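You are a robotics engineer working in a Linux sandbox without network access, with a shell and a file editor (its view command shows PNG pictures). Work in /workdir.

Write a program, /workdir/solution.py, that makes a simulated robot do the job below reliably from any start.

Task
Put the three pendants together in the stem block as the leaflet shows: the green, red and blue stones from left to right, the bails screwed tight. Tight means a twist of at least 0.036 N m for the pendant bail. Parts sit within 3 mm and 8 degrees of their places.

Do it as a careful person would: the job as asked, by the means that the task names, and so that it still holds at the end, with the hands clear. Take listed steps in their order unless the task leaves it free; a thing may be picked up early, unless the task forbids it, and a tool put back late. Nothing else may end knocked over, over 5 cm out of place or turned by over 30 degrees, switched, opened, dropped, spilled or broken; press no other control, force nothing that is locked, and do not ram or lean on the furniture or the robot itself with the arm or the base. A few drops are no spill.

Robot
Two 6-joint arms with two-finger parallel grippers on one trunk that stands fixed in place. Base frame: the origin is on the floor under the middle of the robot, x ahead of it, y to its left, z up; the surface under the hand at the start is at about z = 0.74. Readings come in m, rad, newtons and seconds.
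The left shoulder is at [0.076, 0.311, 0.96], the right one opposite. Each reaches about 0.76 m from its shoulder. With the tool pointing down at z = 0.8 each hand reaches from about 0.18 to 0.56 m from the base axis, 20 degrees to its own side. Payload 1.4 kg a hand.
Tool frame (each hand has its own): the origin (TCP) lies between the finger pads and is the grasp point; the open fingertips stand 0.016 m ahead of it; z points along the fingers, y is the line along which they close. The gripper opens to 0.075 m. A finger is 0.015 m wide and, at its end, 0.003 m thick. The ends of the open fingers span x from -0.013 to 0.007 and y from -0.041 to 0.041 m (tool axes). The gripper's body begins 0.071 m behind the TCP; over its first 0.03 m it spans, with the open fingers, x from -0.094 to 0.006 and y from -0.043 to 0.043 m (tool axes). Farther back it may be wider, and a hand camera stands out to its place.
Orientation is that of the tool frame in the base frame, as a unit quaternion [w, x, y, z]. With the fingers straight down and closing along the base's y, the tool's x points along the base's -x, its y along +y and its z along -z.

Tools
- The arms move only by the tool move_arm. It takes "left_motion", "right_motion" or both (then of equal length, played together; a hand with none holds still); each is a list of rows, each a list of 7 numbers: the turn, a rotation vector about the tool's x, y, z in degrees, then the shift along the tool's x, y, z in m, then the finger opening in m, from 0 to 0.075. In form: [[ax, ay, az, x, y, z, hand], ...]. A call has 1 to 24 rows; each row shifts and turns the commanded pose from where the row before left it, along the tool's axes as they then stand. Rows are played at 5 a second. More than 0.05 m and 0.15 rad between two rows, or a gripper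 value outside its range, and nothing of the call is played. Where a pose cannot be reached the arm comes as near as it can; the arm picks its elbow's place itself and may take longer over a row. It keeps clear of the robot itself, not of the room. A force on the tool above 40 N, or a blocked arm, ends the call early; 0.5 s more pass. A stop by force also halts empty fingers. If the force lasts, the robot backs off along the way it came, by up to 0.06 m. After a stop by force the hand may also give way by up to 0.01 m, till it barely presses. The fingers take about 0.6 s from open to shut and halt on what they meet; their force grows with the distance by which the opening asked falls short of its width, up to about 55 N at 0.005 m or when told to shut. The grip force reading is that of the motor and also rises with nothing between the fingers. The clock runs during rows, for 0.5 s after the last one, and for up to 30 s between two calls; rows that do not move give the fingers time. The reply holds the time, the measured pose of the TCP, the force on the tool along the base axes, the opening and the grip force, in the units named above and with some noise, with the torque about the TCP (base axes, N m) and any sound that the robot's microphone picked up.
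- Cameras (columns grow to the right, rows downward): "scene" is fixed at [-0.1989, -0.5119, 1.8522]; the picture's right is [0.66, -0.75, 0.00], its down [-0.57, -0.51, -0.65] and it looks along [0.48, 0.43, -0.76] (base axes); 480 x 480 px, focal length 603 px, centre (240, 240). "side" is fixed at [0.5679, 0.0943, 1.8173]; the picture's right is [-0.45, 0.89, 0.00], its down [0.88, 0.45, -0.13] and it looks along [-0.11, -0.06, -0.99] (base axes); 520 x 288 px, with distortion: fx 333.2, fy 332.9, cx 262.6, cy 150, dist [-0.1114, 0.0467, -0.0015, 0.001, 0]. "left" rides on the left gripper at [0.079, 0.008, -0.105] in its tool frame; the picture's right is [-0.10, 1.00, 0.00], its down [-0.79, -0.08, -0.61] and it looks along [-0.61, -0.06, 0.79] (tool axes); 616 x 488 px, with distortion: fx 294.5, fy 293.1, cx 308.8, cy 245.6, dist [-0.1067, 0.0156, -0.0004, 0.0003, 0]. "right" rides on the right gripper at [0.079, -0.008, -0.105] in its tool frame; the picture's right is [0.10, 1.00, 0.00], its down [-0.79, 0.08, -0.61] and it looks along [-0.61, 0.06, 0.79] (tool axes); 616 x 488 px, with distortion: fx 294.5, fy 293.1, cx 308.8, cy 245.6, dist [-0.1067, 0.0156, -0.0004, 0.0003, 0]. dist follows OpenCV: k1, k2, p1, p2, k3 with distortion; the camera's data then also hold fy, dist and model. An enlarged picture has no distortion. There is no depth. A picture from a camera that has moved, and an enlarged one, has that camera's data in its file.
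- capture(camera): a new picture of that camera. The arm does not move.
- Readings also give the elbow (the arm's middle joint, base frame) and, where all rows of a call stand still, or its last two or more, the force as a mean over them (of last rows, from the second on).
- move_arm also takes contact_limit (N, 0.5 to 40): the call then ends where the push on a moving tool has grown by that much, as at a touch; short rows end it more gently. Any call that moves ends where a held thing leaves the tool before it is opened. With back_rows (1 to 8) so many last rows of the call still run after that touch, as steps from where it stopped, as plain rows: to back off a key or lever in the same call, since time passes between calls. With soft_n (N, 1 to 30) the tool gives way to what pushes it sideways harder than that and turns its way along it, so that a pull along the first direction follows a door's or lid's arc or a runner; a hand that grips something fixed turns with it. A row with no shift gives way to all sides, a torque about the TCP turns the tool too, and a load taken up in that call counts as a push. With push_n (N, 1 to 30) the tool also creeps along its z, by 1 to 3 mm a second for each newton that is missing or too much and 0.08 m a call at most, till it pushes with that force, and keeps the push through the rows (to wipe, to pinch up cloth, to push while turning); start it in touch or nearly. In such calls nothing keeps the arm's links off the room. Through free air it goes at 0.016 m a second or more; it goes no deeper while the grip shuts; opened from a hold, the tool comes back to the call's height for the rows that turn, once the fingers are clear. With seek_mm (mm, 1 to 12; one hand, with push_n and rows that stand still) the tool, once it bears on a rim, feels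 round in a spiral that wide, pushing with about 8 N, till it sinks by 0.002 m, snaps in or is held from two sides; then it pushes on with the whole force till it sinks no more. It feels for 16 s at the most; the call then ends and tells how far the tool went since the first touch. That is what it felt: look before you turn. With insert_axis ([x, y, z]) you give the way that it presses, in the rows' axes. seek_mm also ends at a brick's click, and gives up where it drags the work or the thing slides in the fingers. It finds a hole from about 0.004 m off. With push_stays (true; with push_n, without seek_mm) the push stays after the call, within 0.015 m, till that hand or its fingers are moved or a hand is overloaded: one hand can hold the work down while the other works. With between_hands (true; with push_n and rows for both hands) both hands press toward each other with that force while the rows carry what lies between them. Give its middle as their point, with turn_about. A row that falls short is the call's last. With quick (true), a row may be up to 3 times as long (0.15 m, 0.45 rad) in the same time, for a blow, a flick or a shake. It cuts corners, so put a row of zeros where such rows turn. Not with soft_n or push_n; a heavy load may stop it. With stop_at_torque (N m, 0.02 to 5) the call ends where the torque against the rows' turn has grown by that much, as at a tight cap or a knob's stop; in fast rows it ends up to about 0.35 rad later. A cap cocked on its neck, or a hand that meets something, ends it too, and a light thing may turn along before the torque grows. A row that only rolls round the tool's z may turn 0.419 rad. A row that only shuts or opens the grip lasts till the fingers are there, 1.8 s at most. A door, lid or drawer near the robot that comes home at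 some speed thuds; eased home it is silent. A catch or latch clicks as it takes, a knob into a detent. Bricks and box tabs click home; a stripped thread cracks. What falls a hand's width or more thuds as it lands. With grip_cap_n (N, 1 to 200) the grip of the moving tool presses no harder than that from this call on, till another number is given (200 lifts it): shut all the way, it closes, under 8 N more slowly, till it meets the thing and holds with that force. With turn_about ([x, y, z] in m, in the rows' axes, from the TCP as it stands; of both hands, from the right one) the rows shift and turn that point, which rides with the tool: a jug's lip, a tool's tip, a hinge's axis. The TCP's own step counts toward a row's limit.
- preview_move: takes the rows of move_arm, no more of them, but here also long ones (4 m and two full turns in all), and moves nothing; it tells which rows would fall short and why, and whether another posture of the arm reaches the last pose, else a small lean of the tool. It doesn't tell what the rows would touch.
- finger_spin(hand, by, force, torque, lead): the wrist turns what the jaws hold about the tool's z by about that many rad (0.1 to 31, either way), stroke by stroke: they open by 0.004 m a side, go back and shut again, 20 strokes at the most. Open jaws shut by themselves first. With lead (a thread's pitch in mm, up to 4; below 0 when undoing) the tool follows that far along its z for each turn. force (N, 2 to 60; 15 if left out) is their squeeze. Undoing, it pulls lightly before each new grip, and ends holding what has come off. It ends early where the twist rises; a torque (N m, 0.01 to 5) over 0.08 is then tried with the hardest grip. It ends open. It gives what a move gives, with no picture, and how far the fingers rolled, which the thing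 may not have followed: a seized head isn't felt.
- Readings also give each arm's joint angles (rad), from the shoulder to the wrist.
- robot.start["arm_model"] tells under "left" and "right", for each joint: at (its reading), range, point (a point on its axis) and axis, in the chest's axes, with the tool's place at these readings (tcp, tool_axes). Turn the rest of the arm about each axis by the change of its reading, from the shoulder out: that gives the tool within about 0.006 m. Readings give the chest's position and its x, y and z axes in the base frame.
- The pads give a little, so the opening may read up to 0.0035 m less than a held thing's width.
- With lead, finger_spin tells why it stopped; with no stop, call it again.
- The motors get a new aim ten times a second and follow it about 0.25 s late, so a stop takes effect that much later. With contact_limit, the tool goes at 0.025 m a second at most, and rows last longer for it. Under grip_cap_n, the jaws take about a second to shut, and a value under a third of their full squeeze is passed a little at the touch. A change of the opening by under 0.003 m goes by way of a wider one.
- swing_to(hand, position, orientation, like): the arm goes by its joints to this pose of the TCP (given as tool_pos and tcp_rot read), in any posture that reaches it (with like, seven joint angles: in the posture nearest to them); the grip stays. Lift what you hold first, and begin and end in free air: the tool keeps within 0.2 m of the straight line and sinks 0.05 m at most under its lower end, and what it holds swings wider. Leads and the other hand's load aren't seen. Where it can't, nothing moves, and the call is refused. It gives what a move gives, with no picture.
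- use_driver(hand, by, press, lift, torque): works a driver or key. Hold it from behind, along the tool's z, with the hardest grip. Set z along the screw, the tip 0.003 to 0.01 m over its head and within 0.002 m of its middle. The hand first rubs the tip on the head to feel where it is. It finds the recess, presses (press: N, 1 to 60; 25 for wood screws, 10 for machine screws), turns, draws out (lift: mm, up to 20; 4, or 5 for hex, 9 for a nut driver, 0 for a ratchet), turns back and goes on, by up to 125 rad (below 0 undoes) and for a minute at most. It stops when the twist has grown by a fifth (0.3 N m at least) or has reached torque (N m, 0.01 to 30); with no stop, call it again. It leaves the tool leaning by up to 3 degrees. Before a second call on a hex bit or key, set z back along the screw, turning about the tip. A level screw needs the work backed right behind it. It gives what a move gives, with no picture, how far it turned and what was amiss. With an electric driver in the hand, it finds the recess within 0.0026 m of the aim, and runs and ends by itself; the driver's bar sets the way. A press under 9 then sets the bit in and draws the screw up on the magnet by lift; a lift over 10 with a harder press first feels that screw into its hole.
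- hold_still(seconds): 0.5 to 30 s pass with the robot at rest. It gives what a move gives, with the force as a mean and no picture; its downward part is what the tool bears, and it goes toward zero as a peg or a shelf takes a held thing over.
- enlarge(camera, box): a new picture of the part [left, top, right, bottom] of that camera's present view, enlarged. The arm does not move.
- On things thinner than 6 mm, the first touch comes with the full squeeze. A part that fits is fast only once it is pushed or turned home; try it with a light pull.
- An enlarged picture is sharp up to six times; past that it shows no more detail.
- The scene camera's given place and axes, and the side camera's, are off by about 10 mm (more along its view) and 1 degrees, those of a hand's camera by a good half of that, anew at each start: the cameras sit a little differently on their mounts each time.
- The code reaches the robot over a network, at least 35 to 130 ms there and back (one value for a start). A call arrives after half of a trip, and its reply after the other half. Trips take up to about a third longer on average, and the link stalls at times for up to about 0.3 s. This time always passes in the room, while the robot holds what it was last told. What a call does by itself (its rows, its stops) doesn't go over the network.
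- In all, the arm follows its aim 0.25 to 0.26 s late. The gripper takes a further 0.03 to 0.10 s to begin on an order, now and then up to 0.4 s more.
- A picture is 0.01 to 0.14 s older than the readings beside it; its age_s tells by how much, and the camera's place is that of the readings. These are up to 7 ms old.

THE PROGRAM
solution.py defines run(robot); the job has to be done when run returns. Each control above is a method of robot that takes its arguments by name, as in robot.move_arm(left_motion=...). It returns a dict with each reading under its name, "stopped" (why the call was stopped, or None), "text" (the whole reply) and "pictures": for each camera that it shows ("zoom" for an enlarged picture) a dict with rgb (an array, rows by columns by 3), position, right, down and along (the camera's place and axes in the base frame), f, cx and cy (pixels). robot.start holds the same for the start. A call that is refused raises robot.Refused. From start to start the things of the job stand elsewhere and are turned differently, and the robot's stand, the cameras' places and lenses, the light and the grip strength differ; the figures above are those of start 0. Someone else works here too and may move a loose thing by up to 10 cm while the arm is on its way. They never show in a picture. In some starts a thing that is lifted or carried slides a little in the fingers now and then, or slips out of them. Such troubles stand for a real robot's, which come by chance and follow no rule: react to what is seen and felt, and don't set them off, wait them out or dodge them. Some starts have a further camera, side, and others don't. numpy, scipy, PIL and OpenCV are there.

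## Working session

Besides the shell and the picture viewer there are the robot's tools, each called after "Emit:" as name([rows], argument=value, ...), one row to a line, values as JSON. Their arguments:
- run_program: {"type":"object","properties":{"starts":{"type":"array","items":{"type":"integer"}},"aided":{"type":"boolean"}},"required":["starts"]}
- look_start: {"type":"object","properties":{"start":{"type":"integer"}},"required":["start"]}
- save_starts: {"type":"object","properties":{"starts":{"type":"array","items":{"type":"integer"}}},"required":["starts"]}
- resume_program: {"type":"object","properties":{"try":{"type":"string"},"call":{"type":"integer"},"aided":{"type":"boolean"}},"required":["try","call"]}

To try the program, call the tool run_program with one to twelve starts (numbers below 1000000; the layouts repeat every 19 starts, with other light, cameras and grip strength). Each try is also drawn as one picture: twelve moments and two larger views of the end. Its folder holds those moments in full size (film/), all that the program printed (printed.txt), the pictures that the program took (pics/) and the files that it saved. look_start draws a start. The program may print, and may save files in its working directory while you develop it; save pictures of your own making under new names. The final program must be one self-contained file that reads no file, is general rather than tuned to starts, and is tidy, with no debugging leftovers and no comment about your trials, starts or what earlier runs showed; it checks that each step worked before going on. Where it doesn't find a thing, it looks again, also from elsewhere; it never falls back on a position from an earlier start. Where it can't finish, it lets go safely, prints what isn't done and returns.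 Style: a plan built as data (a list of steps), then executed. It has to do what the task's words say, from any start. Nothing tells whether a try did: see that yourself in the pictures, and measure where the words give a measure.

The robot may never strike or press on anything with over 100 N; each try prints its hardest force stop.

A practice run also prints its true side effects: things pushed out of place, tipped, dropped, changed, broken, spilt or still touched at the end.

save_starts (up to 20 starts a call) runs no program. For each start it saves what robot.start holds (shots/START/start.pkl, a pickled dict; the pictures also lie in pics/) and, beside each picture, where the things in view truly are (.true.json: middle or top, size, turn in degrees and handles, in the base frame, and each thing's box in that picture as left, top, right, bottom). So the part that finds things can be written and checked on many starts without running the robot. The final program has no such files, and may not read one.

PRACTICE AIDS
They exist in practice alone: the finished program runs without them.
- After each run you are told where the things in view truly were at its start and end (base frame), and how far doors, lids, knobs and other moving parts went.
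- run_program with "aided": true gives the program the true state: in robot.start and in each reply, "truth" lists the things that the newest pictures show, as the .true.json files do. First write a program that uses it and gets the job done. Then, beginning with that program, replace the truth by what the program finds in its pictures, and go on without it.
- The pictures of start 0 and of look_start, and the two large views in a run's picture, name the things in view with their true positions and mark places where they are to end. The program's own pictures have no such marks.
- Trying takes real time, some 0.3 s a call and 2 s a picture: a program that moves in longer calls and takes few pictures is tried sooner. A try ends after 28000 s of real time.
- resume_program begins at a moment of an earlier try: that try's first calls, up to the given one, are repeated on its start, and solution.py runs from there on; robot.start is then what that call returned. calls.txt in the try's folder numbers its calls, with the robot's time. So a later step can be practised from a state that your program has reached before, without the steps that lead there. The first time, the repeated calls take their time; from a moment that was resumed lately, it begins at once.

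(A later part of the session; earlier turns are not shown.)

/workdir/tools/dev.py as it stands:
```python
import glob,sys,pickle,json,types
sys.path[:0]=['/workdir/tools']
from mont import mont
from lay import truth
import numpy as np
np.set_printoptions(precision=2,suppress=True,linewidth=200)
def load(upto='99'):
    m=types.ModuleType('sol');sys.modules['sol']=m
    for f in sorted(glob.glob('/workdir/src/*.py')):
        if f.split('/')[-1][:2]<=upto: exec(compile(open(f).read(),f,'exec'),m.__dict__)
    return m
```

View /workdir/tmp/m.png

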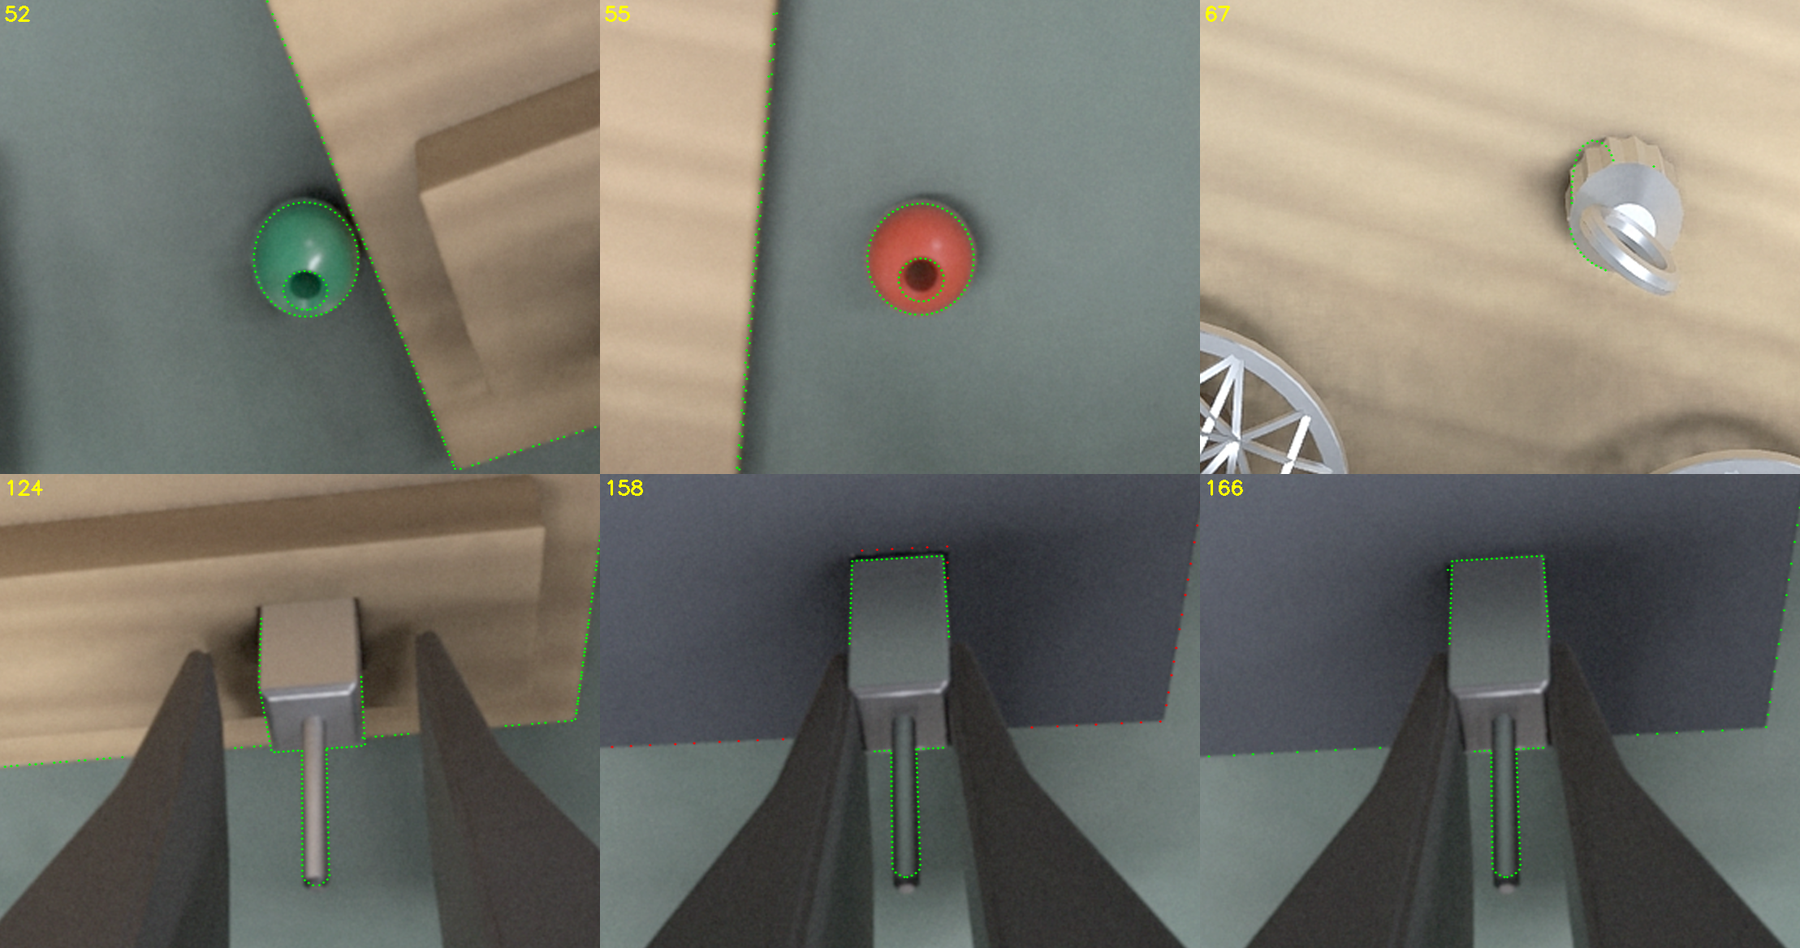

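```bash
cd /workdir && awk '/STEP 6/{p=1} p' runs/013_start1/log.txt | grep -v "fit .* board\|glide" | cut -c1-130 | sed -n 5,100p | grep -v "= left stem"; grep "STEP\|block" runs/013_start9/log.txt | awk '/STEP 2/{p=1} /STEP 3/{p=0} p' | cut -c1-130
```

```text
 181     fit left lower dome: sup 0.51 sur 3.6 d [-0.1 -0.1 -0.3] [-0.1 -0.2 -0.1] REJ
 181    = left lower dome in left board [-70.3   0.3  25.5] axis [-0.1 -0.1] yaw -0.3
 184     fit left lower dome: sup 0.40 sur 2.0 d [-0.  -0.  -0.2] [ 0.  -0.2  0.1] REJ
 184    = left lower dome in left board [-70.3   0.3  25.5] axis [-0.1 -0.1] yaw -0.3
 188   grip l (0, 8) -> 39.2 7.1
 190     fit left lower dome: sup 0.88 sur 2.8 d [-1.  -0.  -1.4] [-0.2  0.4  0.2] 
 190    = left lower dome in ('left', 'tool') [ 4.9  0.  15.2] axis [-25.9  -0.2] yaw -90.0
 192   travel l [329.7  84.4 846.7] tilt 26 miss [ 0.3 -0.1 -0.5] w 39.2
 193     fit block: sup 0.64 sur 2.0 d [-0.5 -1.2  0.2] [-0.1  0.1  0. ] 
 193     fit left lower dome: sup 0.75 sur 0.6 d [ 0.  -0.1 -0. ] [-0.  -0.   0.1] 
 193     fit left stem: sup 0.33 sur 1.5 d [ 0.5  0.6 -0.3] [ 1.5 -0.1 -0.2] REJ
 193    = left lower dome in ('left', 'tool') [ 4.8  0.  15.3] axis [-25.9  -0.2] yaw -90.1
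 200     fit block: sup 0.59 sur 0.8 d [-0.1  0.4 -0.3] [0.1 0.  0. ] 
 200     fit left lower dome: sup 0.76 sur 0.2 d [ 0. -0. -0.] [-0. -0.  0.] 
 200     fit left stem: sup 0.36 sur 1.9 d [ 0.6  0.5 -0.8] [-2.  -0.6  0.6] REJ
 200    = left lower dome in ('left', 'tool') [ 4.8 -0.  15.3] axis [-25.8  -0.2] yaw -90.1
 207     fit block: sup 0.64 sur 0.4 d [0.2 0.1 0. ] [ 0. -0.  0.] 
 207     fit left lower dome: sup 0.69 sur 0.3 d [ 0. -0. -0.] [-0. -0.  0.] 
 207     fit left stem: sup 0.38 sur 2.3 d [ 0.8  0.7 -0.5] [-2.   1.8 -0.9] REJ
 207    = left lower dome in ('left', 'tool') [ 4.8 -0.  15.3] axis [-25.8  -0.2] yaw -90.1
 214     fit block: sup 0.60 sur 0.8 d [-0.2  0.1  0. ] [ 0.  0. -0.] 
 214     fit left lower dome: sup 0.73 sur 0.3 d [ 0. -0. -0.] [-0. -0. -0.] 
 214     fit left stem: sup 0.40 sur 2.1 d [ 0.7  0.8 -0.4] [-1.3  1.4 -0.4] REJ
 214    = left lower dome in ('left', 'tool') [ 4.8 -0.  15.4] axis [-25.8  -0.2] yaw -90.1
 221     fit block: sup 0.60 sur 0.5 d [ 0.1 -0.1 -0. ] [-0. -0.  0.] 
 221     fit left lower dome: sup 0.73 sur 0.3 d [ 0. -0. -0.] [-0. -0.  0.] 
 221     fit left stem: sup 0.37 sur 1.6 d [ 0.5  0.7 -0.3] [ 0.9  0.7 -0.6] REJ
 221    = left lower dome in ('left', 'tool') [ 4.8 -0.  15.4] axis [-25.8  -0.2] yaw -90.1
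 225     fit block: sup 0.58 sur 1.0 d [0.  0.2 0. ] [-0. -0.  0.] 
 225     fit left lower dome: sup 0.72 sur 0.3 d [ 0. -0. -0.] [-0. -0.  0.] 
 225     fit left stem: sup 0.41 sur 1.5 d [ 0.5  0.5 -0.7] [-0.9  0.4  0.5] REJ
 225    = left lower dome in ('left', 'tool') [ 4.7 -0.  15.4] axis [-25.7  -0.2] yaw -90.2
 227     fit block: sup 0.58 sur 0.8 d [-0.   0.1 -0. ] [-0. -0. -0.] 
 227     fit left lower dome: sup 0.78 sur 0.4 d [-0. -0. -0.] [-0.  0. -0.] 
 227     fit left stem: sup 0.39 sur 1.7 d [ 0.2  0.5 -1.3] [-1.1 -0.6 -0.1] REJ
 227    = left lower dome in ('left', 'tool') [ 4.7 -0.  15.4] axis [-25.7  -0.2] yaw -90.1
 228   grip l (np.float64(0.048),) -> 48.2 0.1
 230     fit block: sup 0.69 sur 0.9 d [ 0.2 -0.4  0.3] [-0.1 -0.   0. ] 
 230     fit left lower dome: sup 0.49 sur 3.1 d [-1.6 -0.4 -2.4] [3.6 3.1 0.2] REJ
 230     fit left stem: sup 0.47 sur 1.6 d [-0.1  0.4 -1.3] [-1.6 -0.3  0. ] REJ
 230    = left lower dome in left stem [0.  0.  5.5] axis [0. 0.] yaw -45.2
 230 STEP 9 fit the green stone t 286.1
 230 TROUBLE no hand can take the green stone
 230 END cpu 26
  68 STEP 2 bring the block near t 91.0
  71     fit block: sup 0.02 sur 0.1 d [0. 0. 0.] [-0.  0. -0.] REJ
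  71    = block in None [436.9 -21.8 740. ] axis [0. 0.] yaw 148.3
  73     fit block: sup 0.05 sur 0.2 d [ 0. -0. -0.] [0. 0. 0.] REJ
  73    = block in None [437.  -21.8 740. ] axis [0. 0.] yaw 148.3
 102     fit block: sup 0.03 sur 1.4 d [-6.  -5.9  0. ] [-0. -0. -0.] REJ
 102    = block in None [322.3 -17.9 740. ] axis [0. 0.] yaw -92.0
```

```bash
cd /workdir && python tools/replay.py 013_start1 174 181 184 190 221 230 crop=.75
```

```text
Stopped, since no hand can take the green stone. Not done: fit the green stone; fit the left upper dome; fit the left bail; take the hands away
```

View /workdir/tmp/m.png

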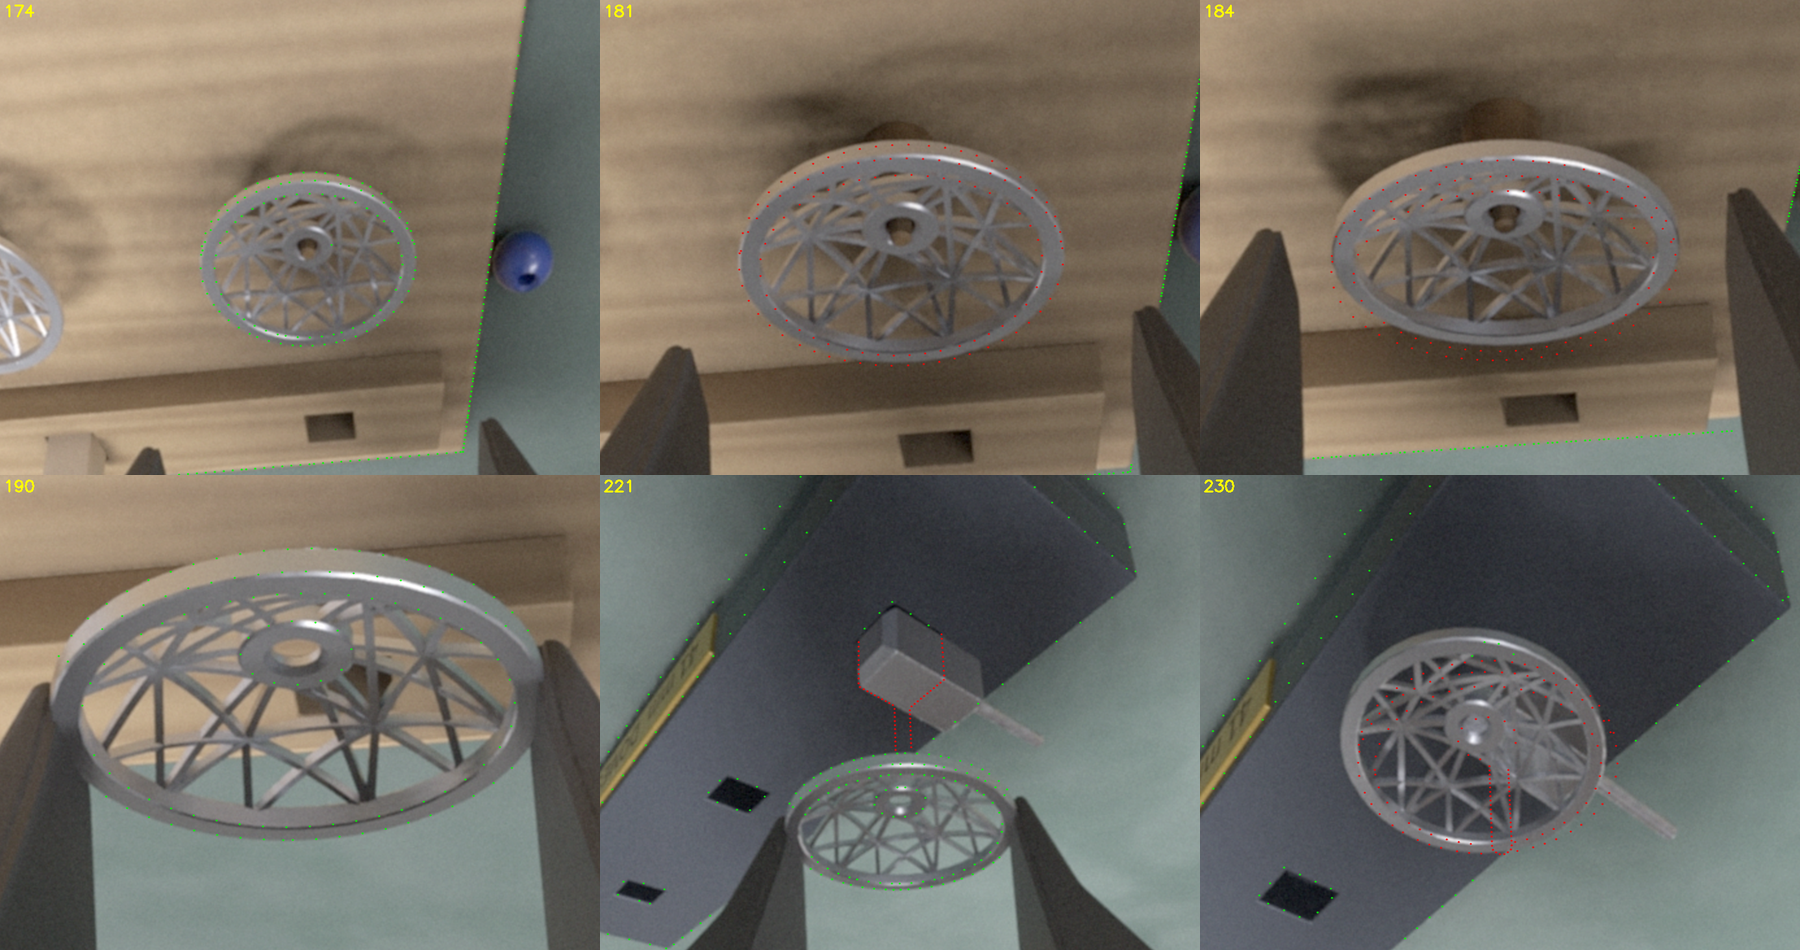

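```bash
cd /workdir && python tools/replay.py 013_start1 117 127 130 crop=.8 w=620
```

```text
(no output)
```

View /workdir/tmp/m.png

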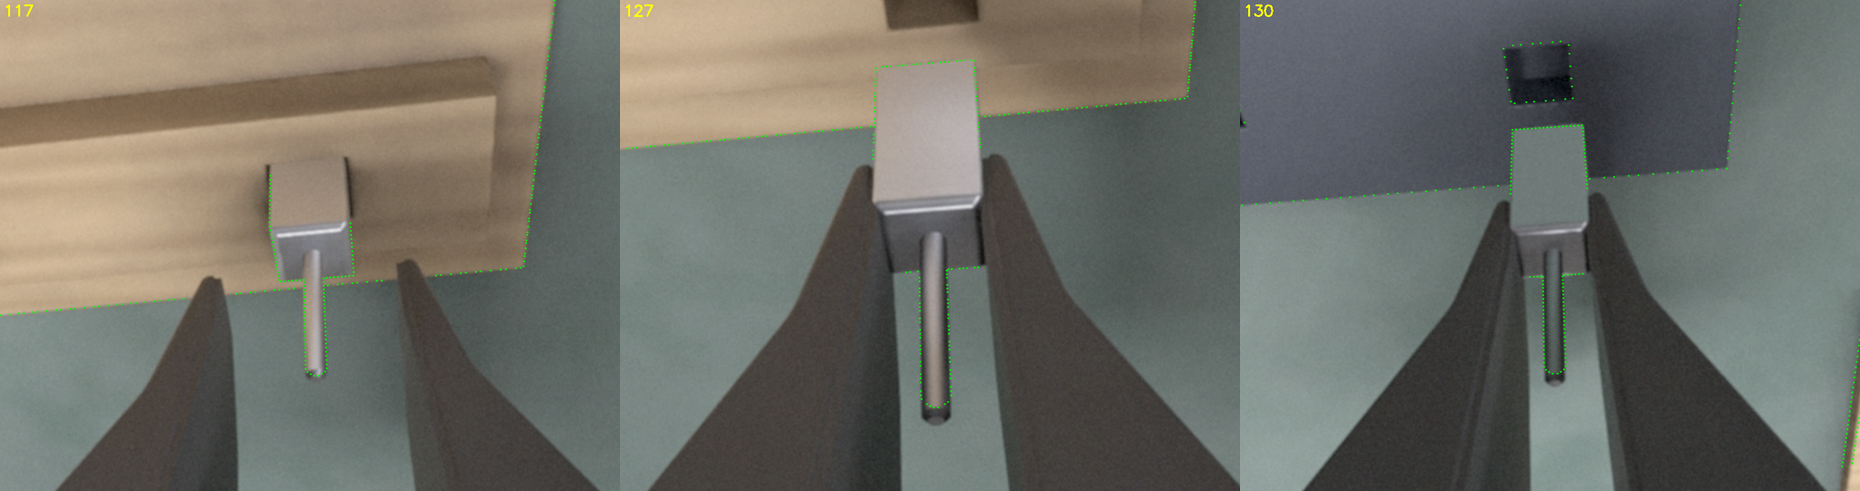

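```bash
cd /workdir && ls && ls src tools && wc -l src/*.py && cat src/10_geom.py src/20_shapes.py
```

```text
old
pics
runs
shots
solution.py
src
start0
tmp
tools
src:
10_geom.py
20_shapes.py
30_vision.py
40_belief.py
50_scene.py
60_arm.py
70_plan.py
80_job.py
90_run.py

tools:
build.py
dev.py
lay.py
mont.py
replay.py
wrap.py
  140 src/10_geom.py
   98 src/20_shapes.py
  159 src/30_vision.py
  102 src/40_belief.py
  194 src/50_scene.py
  161 src/60_arm.py
  130 src/70_plan.py
  260 src/80_job.py
   29 src/90_run.py
 1273 total
import functools
import itertools
import time
from dataclasses import dataclass

import cv2
import numpy as np
from scipy.ndimage import gaussian_filter1d
from scipy.spatial.transform import Rotation

MM, DEG = 1e-3, np.pi / 180
X, Y, Z = np.eye(3)
RANDOM = np.random.default_rng(0)


class Trouble(Exception):
    """A step did not work out."""


# ---------------------------------------------------------------- poses

def rot(vector):
    return cv2.Rodrigues(np.asarray(vector, float))[0]


def rotvec(matrix):
    return Rotation.from_matrix(matrix).as_rotvec()


def pose(place=(0, 0, 0), axes=np.eye(3)):
    result = np.eye(4)
    result[:3, :3], result[:3, 3] = axes, place
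    return result


def level_pose(x, y, z, yaw=0.0):
    return pose((x, y, z), rot(yaw * Z))


def inverse(frame):
    return pose(-frame[:3, 3] @ frame[:3, :3], frame[:3, :3].T)


def carry(frame, points):
    return np.asarray(points) @ frame[:3, :3].T + frame[:3, 3]


def nudged(frame, step):
    """The frame shifted by step[:3] and turned about its own origin by step[3:]."""
    return pose(frame[:3, 3] + step[:3], rot(step[3:]) @ frame[:3, :3])


def gap(goal, frame):
    """The step that nudges the frame onto the goal."""
    return np.r_[goal[:3, 3] - frame[:3, 3], rotvec(goal[:3, :3] @ frame[:3, :3].T)]


def raised(frame, height):
    return pose(height * Z) @ frame


def yaw_of(frame):
    return np.arctan2(frame[1, 0], frame[0, 0])


def wrapped(angle, period=2 * np.pi):
    return (angle + period / 2) % period - period / 2


def norm(vectors):
    return np.linalg.norm(vectors, axis=-1)


def unit(vectors):
    return vectors / np.maximum(norm(vectors), 1e-12)[..., None]


def cross_matrix(v):
    return np.array([[0, -v[2], v[1]], [v[2], 0, -v[0]], [-v[1], v[0], 0]])


# ---------------------------------------------------------------- arm kinematics

SIDES = {"left": 1, "right": -1}
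DOWN = np.diag([-1.0, 1.0, -1.0])
AXES = np.array([Z, Y, Y, Y, X, Z])
LINKS = np.array([[.02, 0, 0], [0, 0, .264], [.245, 0, .06], [0, 0, -.074], [0, 0, 0], [-.044, 0, -.1663]])
LOWEST = np.array([-2.0, -1.536, -1.536, -3.107, -1.536, -2.06])
HIGHEST = np.array([2.0, 2.06, 1.48, -.035, 1.536, 2.06])
MASSES = [(1, 1.47, (0, 0, .13)), (2, .98, (.12, 0, .055)), (3, .47, (0, 0, -.055)),
          (4, .4, (0, 0, 0)), (5, .9, (0, 0, -.08))]


def arm_base(side):
    return pose((.06, .3 * SIDES[side], .96))


def chain(joints):
    """The tool's pose in the arm's base, and each joint's origin and axes."""
    place, axes, origins, turns = np.zeros(3), np.eye(3), [], []
    for axis, link, angle in zip(AXES, LINKS, joints):
        axes = axes @ rot(axis * angle)
        origins.append(place)
        turns.append(axes)
        place = place + axes @ link
    return pose(place, axes @ DOWN), np.array(origins), np.array(turns)


def solve_joints(tool):
    """The joint angles for a tool pose in the arm's base; None beyond the arm's length."""
    hand = tool[:3, :3] @ DOWN
    wrist = tool[:3, 3] - hand @ LINKS[5]
    swing = np.arctan2(wrist[1], wrist[0])
    back = rot(-swing * Z)
    hand = back @ hand
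    pitch = np.arctan2(hand[0, 2], hand[2, 2])
    out, _, up = back @ wrist - rot(pitch * Y) @ LINKS[3] - LINKS[0]
    span, upper, fore = np.hypot(out, up), LINKS[1, 2], np.hypot(LINKS[2, 0], LINKS[2, 2])
    if not .05 < span < upper + fore:
        return None
    shoulder = np.arctan2(out, up) - np.arccos((upper ** 2 + span ** 2 - fore ** 2) / (2 * upper * span))
    elbow = np.arccos((span ** 2 - upper ** 2 - fore ** 2) / (2 * upper * fore)) - np.arctan2(LINKS[2, 0], LINKS[2, 2])
    return np.array([swing, shoulder, elbow, pitch - shoulder - elbow,
                     -np.arcsin(np.clip(hand[1, 2], -1, 1)), np.arctan2(hand[1, 0], hand[1, 1])])


def gravity_torques(joints):
    _, origins, turns = chain(joints)
    axes = np.einsum("jab,jb->ja", turns, AXES)
    torques = np.zeros(6)
    for j, mass, centre in MASSES:
        levers = origins[j] + turns[j] @ centre - origins[:j + 1]
        torques[:j + 1] += 9.81 * mass * (levers[:, 0] * axes[:j + 1, 1] - levers[:, 1] * axes[:j + 1, 0])
    return torques


def hand_axes(heading, tilt=0.0, lean=0.0, roll=0.0):
    """Tool axes: fingers down, then tilted towards the heading, leant sideways and rolled."""
    return rot(heading * Z) @ rot(-tilt * Y) @ rot(lean * X) @ rot(roll * Z) @ DOWN


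# ---------------------------------------------------------------- shapes (written in mm)

def box(length, width, bottom, top, x=0.0, y=0.0):
    corners = itertools.product((x - length / 2, x + length / 2), (y - width / 2, y + width / 2), (bottom, top))
    return np.array(list(corners)) * MM


def lathe(*profile, sides=40):
    """The points of a solid of revolution about z, from (radius, height) pairs."""
    angles = np.arange(sides) * 2 * np.pi / sides
    return np.array([(r * np.cos(a), r * np.sin(a), z) for r, z in profile for a in angles]) * MM


def arc(radius, angle, count, centre=0.0):
    return [(centre + radius * np.cos(a), radius * np.sin(a)) for a in np.linspace(-angle, angle, count) * DEG]


@dataclass(frozen=True, eq=False)
class Shape:
    solids: list            # convex pieces that make up the silhouette
    upper_marks: list = ()  # flat figures seen from +z
    lower_marks: list = ()  # flat figures seen from -z
    cue: tuple = None       # how the inside differs from the outside, in tones; None for any way
    fixtures: list = ()     # further pieces that are only in the hand's way


@dataclass(frozen=True, eq=False)
class Kind:
    """A kind of part. Its frame is at its middle, with z as it points up in the pendant."""
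    shape: Shape
    width: float    # across the grip
    grip: float     # where it is held, above its middle
    mouth: float    # where it first meets the pin or socket, above its middle
    seat: float     # where its middle ends up, above the table
    let_go: float   # from how far above its seat it may slide home by itself
    squeeze: float  # the grip force
    rests: tuple    # the ways in which it can lie about: (height of its middle, turn about y, turn about its own z)
    area: tuple     # the least and the most that it covers in a picture


def board(*fixtures):
    return Shape([box(220, 200, 0, 9)], [box(220, 200, 9, 9)], cue=(0, 1, -.5), fixtures=fixtures)


def dome(up):
    """A pierced dome with its hub up (1) or down (-1)."""
    outside = [lathe((r, up * z)) for r, z in ((20.6, -2.45), (18, -2.45), (4.75, 4.4))]
    inside = [lathe((r, up * z)) for r, z in ((20.6, -4.5), (18, -4.5), (4.75, 2.6))]
    return Shape([lathe((20.6, up * -4.5), (20.6, up * -2.45), (4.75, up * 4.4))], *(outside, inside)[::up])


TABLE = 0.74
SLOTS = (-70, 0, 70)
BOARDS = {"left": board(box(200, 30, 9, 21, y=65), *[box(10, 10, 9, 25, x, y) for x in SLOTS for y in (0, -65)]),
          "right": board(*[box(10, 10, 9, 33, x, 40) for x in SLOTS], *[box(14, 14, 9, 20, x, -45) for x in SLOTS])}
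BLOCK = Shape([box(220, 55, 0, 20)], [box(220, 55, 20, 20)] + [box(13, 13, 20, 20, x) for x in SLOTS], cue=(-.2, 1, 1))
BEAD = lathe(*arc(6.85, 65.5, 15))
BLOCK_TOP, PIN_TIP = 20 * MM, 58.4 * MM
STEM = Kind(Shape([np.r_[box(12.2, 12.2, -24.2, .2), box(10.6, 10.6, -25, 1)], lathe((1.5, 1), (1.5, 24.6), (.8, 25.4))]),
            *np.array([12, -5, -25, 33, 1]) * MM, 15, ((25, 0, 0), (6, 90, 0)), (150, 650))
LOWER_DOME = Kind(dome(-1), *np.array([40, 3, -4.5, 38.5, 3]) * MM, 8, ((4.5, 0, 0), (4.5, 180, 0)), (300, 1600))
STONE = Kind(Shape([BEAD], [lathe((2.84, 6.23))], [lathe((2.84, -6.23))]),
             *np.array([13, 0, -6.2, 42.5, 5]) * MM, 12, ((6.3, 0, 0),), (60, 260))
UPPER_DOME = Kind(dome(1), *np.array([40, -3.2, 2.6, 47.5, 4]) * MM, 8, LOWER_DOME.rests, LOWER_DOME.area)
BAIL = Kind(Shape([lathe((6.4, -12), (6.4, -3.3), (3, .3)),
                   lathe(*arc(1.15, 90, 5, centre=5), sides=24)[:, [0, 2, 1]] + 6.1 * MM * Z]),
            *np.array([12, -6, -12, 64, 0]) * MM, 12, ((12, 0, 0), (6.2, 90, 25), (6.2, 90, 90), (6.2, 90, 155)), (70, 700))

OPEN = 75 * MM
FINGER = [MM * np.array([(5.5, 0, 16), (-4.9, 0, 16), (5.5, 0, 2.2), (-17.3, 0, 2.3), (-1.5, 2.9, -49.5),
                         (-63.2, 2.95, -49.4), (5.9, 2, 16.7), (5.9, 3, 15.6), (6.1, 7.6, -11.3)]),
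          MM * np.array([(6.1, 7.6, -11.3), (6.3, 23.4, -49.5), (4, 4.9, -49.5), (-50, 23.4, -49.5)])]
HAND_BODY = box(108, 136, -100, -50, x=-42)


def finger_solids(opening):
    return [(piece + opening / 2 * Y) * (1, sign, 1) for sign in (1, -1) for piece in FINGER]



def camera_mount(side):
    along, right = unit(np.array([-.6091, -.0598 * SIDES[side], .7909])), np.array([-.0977 * SIDES[side], .9952, 0])
    right = unit(right - along * (right @ along))
    return pose((.0792, .0076 * SIDES[side], -.1047), np.c_[right, np.cross(along, right), along])


def edge_points(solid, spacing):
    """Points along all the lines between a solid's corners."""
    points = np.concatenate([np.linspace(a, b, 2 + int(norm(b - a) / spacing)) for a, b in itertools.combinations(solid, 2)])
    return np.r_[solid, points[np.unique(np.round(points / spacing), axis=0, return_index=True)[1]]]


@functools.cache
def hand_points(side, opening):
    bulk = [HAND_BODY - 20 * MM * Z, carry(camera_mount(side), box(48, 48, -28, 2))]
    return np.concatenate([edge_points(solid, 5 * MM) for solid in finger_solids(opening)]
                          + [edge_points(solid, 15 * MM) for solid in bulk])
```

```bash
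cd /workdir && cat src/30_vision.py src/40_belief.py
```

```text
# ---------------------------------------------------------------- fitting a shape to a picture

class Cone:
    """The rays from the camera that meet a convex solid."""

    def __init__(self, points):
        rays = unit(points)
        middle = unit(rays.mean(0))
        across = unit(np.cross(middle, X if abs(middle[0]) < .8 else Y))
        flat = rays @ np.c_[across, np.cross(middle, across)] / np.maximum(rays @ middle, .02)[:, None]
        self.starts = points[cv2.convexHull((1e3 * flat).astype(np.float32), returnPoints=False)[:, 0]]
        self.ends = np.roll(self.starts, -1, 0)
        self.normals = unit(np.cross(self.ends, self.starts))
        self.distance = norm(points.mean(0))

    def covers(self, points, margin):
        return (unit(points) @ self.normals.T < margin).all(-1)

    def border(self, spacing):
        """Evenly spread points of the outline, with its outward normals in the picture."""
        marks = np.r_[0, np.cumsum(norm(unit(self.ends) - unit(self.starts)))]
        at = np.interp(np.arange(spacing / 2, marks[-1], spacing), marks, np.arange(len(marks)))
        edge = np.minimum(at.astype(int), len(self.starts) - 1)
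        points = self.starts[edge] + (at - edge)[:, None] * (self.ends - self.starts)[edge]
        return points, unit(self.normals[edge, :2])


@dataclass
class Fit:
    frame: np.ndarray        # the shape's pose in the camera frame
    information: np.ndarray  # what the picture tells about a nudge of that pose
    pull: np.ndarray         # the information times the nudge that the picture alone asks for
    support: float           # the share of the outline that lies on an edge
    surprise: float          # the distance from the expected pose, in standard deviations


class View:
    """An undistorted picture from a hand camera, with the arm's readings at that moment."""

    def __init__(self, picture, side, reading):
        self.side, self.reading = side, reading
        self.rgb = np.asarray(picture["rgb"], np.float32)
        self.size = np.array(self.rgb.shape[1::-1])
        self.focal, self.centre = picture["f"], np.array([picture["cx"], picture["cy"]]) - .5
        red, green, blue = np.moveaxis(np.log(self.rgb + 12), 2, 0)
        self.tones = np.dstack([(red + green + blue) / 3, 2.5 * (red - green), 2.5 * (blue - green)])

    def project(self, points):
        return points[..., :2] / np.maximum(points[..., 2:], 1e-4) * self.focal + self.centre

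    def rays(self, pixels):
        flat = (np.asarray(pixels) - self.centre) / self.focal
        return np.concatenate([flat, np.ones_like(flat[..., :1])], -1)

    def shows(self, points, border=5):
        pixels = self.project(points)
        return (points[..., 2] > .02) & ((pixels > border) & (pixels < self.size - 1 - border)).all(-1)

    @staticmethod
    def sample(image, pixels):
        return cv2.remap(image, pixels.astype(np.float32), None, cv2.INTER_LINEAR, borderMode=cv2.BORDER_REPLICATE)

    def outline(self, shape, frame, hidden, most=160):
        """The visible points of a shape's edges in the camera frame, their normals, and which are silhouette."""
        eye = inverse(frame)[:3, 3]
        marks = [m for m in shape.upper_marks if unit(eye - m.mean(0))[2] > .15]
        marks += [m for m in shape.lower_marks if unit(eye - m.mean(0))[2] < -.15]
        solids = [Cone(carry(frame, solid)) for solid in shape.solids]
        pieces = []
        for cone in solids + [Cone(carry(frame, mark)) for mark in marks]:
            points, normals = cone.border(3 / self.focal)
            keep, outer = self.shows(points), cone in solids
            inside = np.zeros(len(points), bool)
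            for other in solids:
                if other is not cone:
                    inside |= other.covers(points, -.5 / self.focal)
            keep &= ~inside if outer else inside
            pieces.append(np.c_[points, normals, np.full(len(points), outer)][keep])
        found = np.concatenate(pieces)
        found = found[~hidden(found[:, :3])]
        found = found[np.linspace(0, len(found) - 1, min(most, len(found))).astype(int)]
        return found[:, :3], found[:, 3:5], found[:, 5] > 0

    def motion(self, points, frame):
        """How the points move in the picture with a nudge of the frame."""
        flat = np.concatenate([np.broadcast_to(np.eye(2), (len(points), 2, 2)),
                               -(points[:, :2] / points[:, 2:])[..., None]], 2) * (self.focal / points[:, 2, None, None])
        return np.concatenate([flat, np.cross((points - frame[:3, 3])[:, None], flat)], 2)

    def nearest_edges(self, pixels, normals, reach):
        """For each pixel, the way along its normal to the best edge, and whether there is one."""
        ways = np.arange(-np.ceil(reach) - 3, np.ceil(reach) + 3.1, .5)
        lines = pixels[:, None] + ways[:, None] * normals[:, None]
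        along = (normals[:, ::-1] * (1, -1))[:, None]
        colours = sum(self.sample(self.rgb, lines + k * along) for k in (-2, -1, 0, 1, 2)) / 5
        slope = 2 * norm(gaussian_filter1d(colours, 1.6, axis=1, order=1))
        before, here, after = slope[:, 5:-7], slope[:, 6:-6], slope[:, 7:-5]
        peaks = (here >= before) & (here > after) & (here > 2 + .02 * colours[:, 6:-6].mean(2))
        best = np.arange(len(pixels)), (peaks * np.sqrt(here) * np.exp(-(ways[6:-6] / reach) ** 2)).argmax(1)
        fine = .25 * (before - after)[best] / np.minimum((before - 2 * here + after)[best], -1e-6)
        return ways[6:-6][best[1]] + np.clip(fine, -.25, .25), peaks[best]

    def contrast(self, shape, pixels, normals, outer, width):
        """How well each of several outlines, given by their pixels, parts unlike tones."""
        tones = cv2.GaussianBlur(self.tones, None, max(.8, width / 2))
        step = self.sample(tones, pixels - width * normals) - self.sample(tones, pixels + width * normals)
        change = norm(step)
        if shape.cue is not None:
            change = np.where(outer, step @ unit(np.array(shape.cue)), change * (width < 2.5) / 2)
        return (change / (np.abs(change) + .25)).mean(-1)

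    def search(self, shape, frame, root, hidden, count=900):
        """The best pose among those that the belief allows, by a cloud of guesses that narrows."""
        guesses = 1.4 * RANDOM.standard_normal((count, 6))
        best, width = np.zeros(6), None
        for _ in range(9):
            at = nudged(frame, root @ best)
            points, normals, outer = self.outline(shape, at, hidden, 90)
            if len(points) < 8:
                break
            motion = self.motion(points, at) @ root
            across = np.einsum("pi,pij->pj", normals, motion)
            width = max(1.2, min(12.0, np.sqrt((across ** 2).sum(1).mean()) / 2.5) if width is None else width / 1.6)
            pixels = self.project(points) + ((guesses - best) @ motion.reshape(-1, 6).T).reshape(count, -1, 2)
            merit = self.contrast(shape, pixels, normals, outer, width) - .002 * norm(guesses) ** 2
            leaders = guesses[np.argsort(-merit)[:count // 30]]
            settled = width == 1.2 and np.abs(across @ (leaders[0] - best)).mean() < 1
            best = leaders[0]
            if settled:
                break
            spread = np.linalg.cholesky(np.linalg.inv(2 * np.eye(6) + 3 * across.T @ across / len(points) / width ** 2))
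            guesses = np.repeat(leaders, 30, 0) + RANDOM.standard_normal((count, 6)) @ spread.T
            guesses[::30] = leaders
        return best

    def fit(self, shape, frame, covariance, hidden):
        """Fit a shape that is expected at a pose with some covariance; None if too little of it is in view."""
        values, vectors = np.linalg.eigh(covariance)
        root = vectors * np.sqrt(np.maximum(values, 1e-14))
        guess = self.search(shape, frame, root, hidden)
        for reach in (3.5, 2.5, 2.0):
            at = nudged(frame, root @ guess)
            points, normals, _ = self.outline(shape, at, hidden)
            if len(points) < 12:
                return None
            scatter = np.hypot(.35, .08 * MM * self.focal / points[:, 2])
            ways, found = self.nearest_edges(self.project(points), normals, reach * max(1, 1.5 * scatter.mean()))
            across = np.einsum("pi,pij->pj", normals, self.motion(points, at))
            slopes, change = across @ root, np.zeros(6)
            for softness in (4, 3, 2, 1.5, 1.5):
                misses = (ways - slopes @ change) / scatter
                weights = found / (1 + (misses / softness) ** 2) ** 2 / scatter ** 2 * min(1, 40 / len(points))
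                change = np.linalg.solve(np.eye(6) + slopes.T * weights @ slopes, slopes.T @ (weights * ways) - guess)
            guess = guess + change
        misses = ways - slopes @ change
        return Fit(nudged(frame, root @ guess), across.T * weights @ across, across.T @ (weights * misses),
                   np.mean(found & (np.abs(misses) < 2.5 * scatter)), norm(guess))


# ---------------------------------------------------------------- what is where

@dataclass
class Reading:
    """An arm as its motors tell it."""
    joints: np.ndarray
    lead: np.ndarray  # how far the commanded angles are ahead of the read ones
    opening: float

    def gains(self):
        """How offsets, sag, lag and slack add to the read angles."""
        return np.hstack([np.eye(6), np.diag(gravity_torques(self.joints)),
                          np.diag(np.clip(self.lead, -.01, .01)), np.eye(6)])


def spread(shift, turn):
    """Standard deviations of a pose, from mm and degrees (one value, or one for each axis)."""
    return np.r_[np.broadcast_to(shift, 3) * MM, np.broadcast_to(turn, 3) * DEG]


SLACK = np.array([1.6, .8, 1.0, 1.3, 1.5, 2.0]) * 1e-3
JOINT_ERRORS = np.r_[np.zeros(6), 0, .0007, .0005, .005, .011, 0, -.5, -.08, 0, 0, -.15, -.05, np.zeros(6)]
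JOINT_SPREAD = np.r_[.012, .02, .02, .07, .05, .05, 0, .001, .002, .005, .006, .01, np.full(6, .1), SLACK]


class Belief:
    """A Kalman filter over the arms' joint errors and over poses that hang from one another."""

    def __init__(self):
        self.values, self.parents, self.slots, self.readings = {}, {}, {}, {}
        self.covariance = np.zeros((0, 0))

    def put(self, name, value, deviations, parent=None):
        """Set an entry anew, forgetting what was known of it."""
        if name not in self.slots:
            size = len(self.covariance)
            self.slots[name] = np.arange(size, size + len(deviations))
            self.covariance = np.pad(self.covariance, (0, len(deviations)))
        self.values[name], self.parents[name] = value, parent
        self.covariance[self.slots[name]] = self.covariance[:, self.slots[name]] = 0
        self.loosen(name, deviations)

    def loosen(self, name, deviations):
        self.covariance[self.slots[name], self.slots[name]] += deviations ** 2

    def read(self, side, reading):
        """Take an arm's new reading; a joint that has moved has new slack."""
        if reading is self.readings.get(side):
            return
        name = side, "joints"
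        kept = np.exp(-np.abs(reading.joints - self.readings.get(side, reading).joints) / .02 - .005)
        slack = self.slots[name][-6:]
        self.values[name] = self.values[name] * np.r_[np.ones(18), kept]
        self.covariance[slack] *= kept[:, None]
        self.covariance[:, slack] *= kept
        self.covariance[slack, slack] += (1 - kept ** 2) * SLACK ** 2
        self.readings[side] = reading

    def trace(self, name):
        """An entry's pose in the world, and the twist of that pose for each unknown."""
        if name is None:
            return np.eye(4), np.zeros((6, len(self.covariance)))
        frame, twists = self.trace(self.parents[name])
        value = self.values[name]
        if value.ndim == 1:
            reading = self.readings[name[0]]
            gains = reading.gains()
            tool, origins, turns = chain(reading.joints + gains @ value)
            axes = np.einsum("jab,jb->ja", turns, AXES) @ frame[:3, :3].T
            twists[:, self.slots[name]] = np.c_[np.cross(carry(frame, origins), axes), axes].T @ gains
            return frame @ tool, twists
        axes, frame = frame[:3, :3], frame @ value
        twists[:, self.slots[name]] = np.block([[axes, cross_matrix(frame[:3, 3]) @ axes], [np.zeros((3, 3)), axes]])
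        return frame, twists

    def frame(self, name):
        return self.trace(name)[0]

    def relative(self, name, viewer):
        """An entry's pose in the viewer's frame, and the nudge of that pose for each unknown."""
        (frame, twists), (eye, eye_twists) = self.trace(name), self.trace(viewer)
        shift, turn = np.split(twists - eye_twists, 2)
        return inverse(eye) @ frame, np.r_[eye[:3, :3].T @ (shift - cross_matrix(frame[:3, 3]) @ turn), eye[:3, :3].T @ turn]

    def expect(self, name, viewer):
        frame, slopes = self.relative(name, viewer)
        return frame, slopes @ self.covariance @ slopes.T

    def absorb(self, name, viewer, fit):
        """Take in a fitted pose."""
        start, change = dict(self.values), np.zeros(len(self.covariance))
        for _ in range(3):
            frame, slopes = self.relative(name, viewer)
            shared = self.covariance @ slopes.T
            gain = shared @ np.linalg.inv(np.eye(6) + fit.information @ slopes @ shared)
            change = gain @ (fit.information @ (gap(fit.frame, frame) + slopes @ change) + fit.pull)
            for key, value in start.items():
                step = change[self.slots[key]]
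                self.values[key] = value + step if value.ndim == 1 else nudged(value, step)
        self.covariance = self.covariance - gain @ fit.information @ shared.T
        self.covariance = (self.covariance + self.covariance.T) / 2
```

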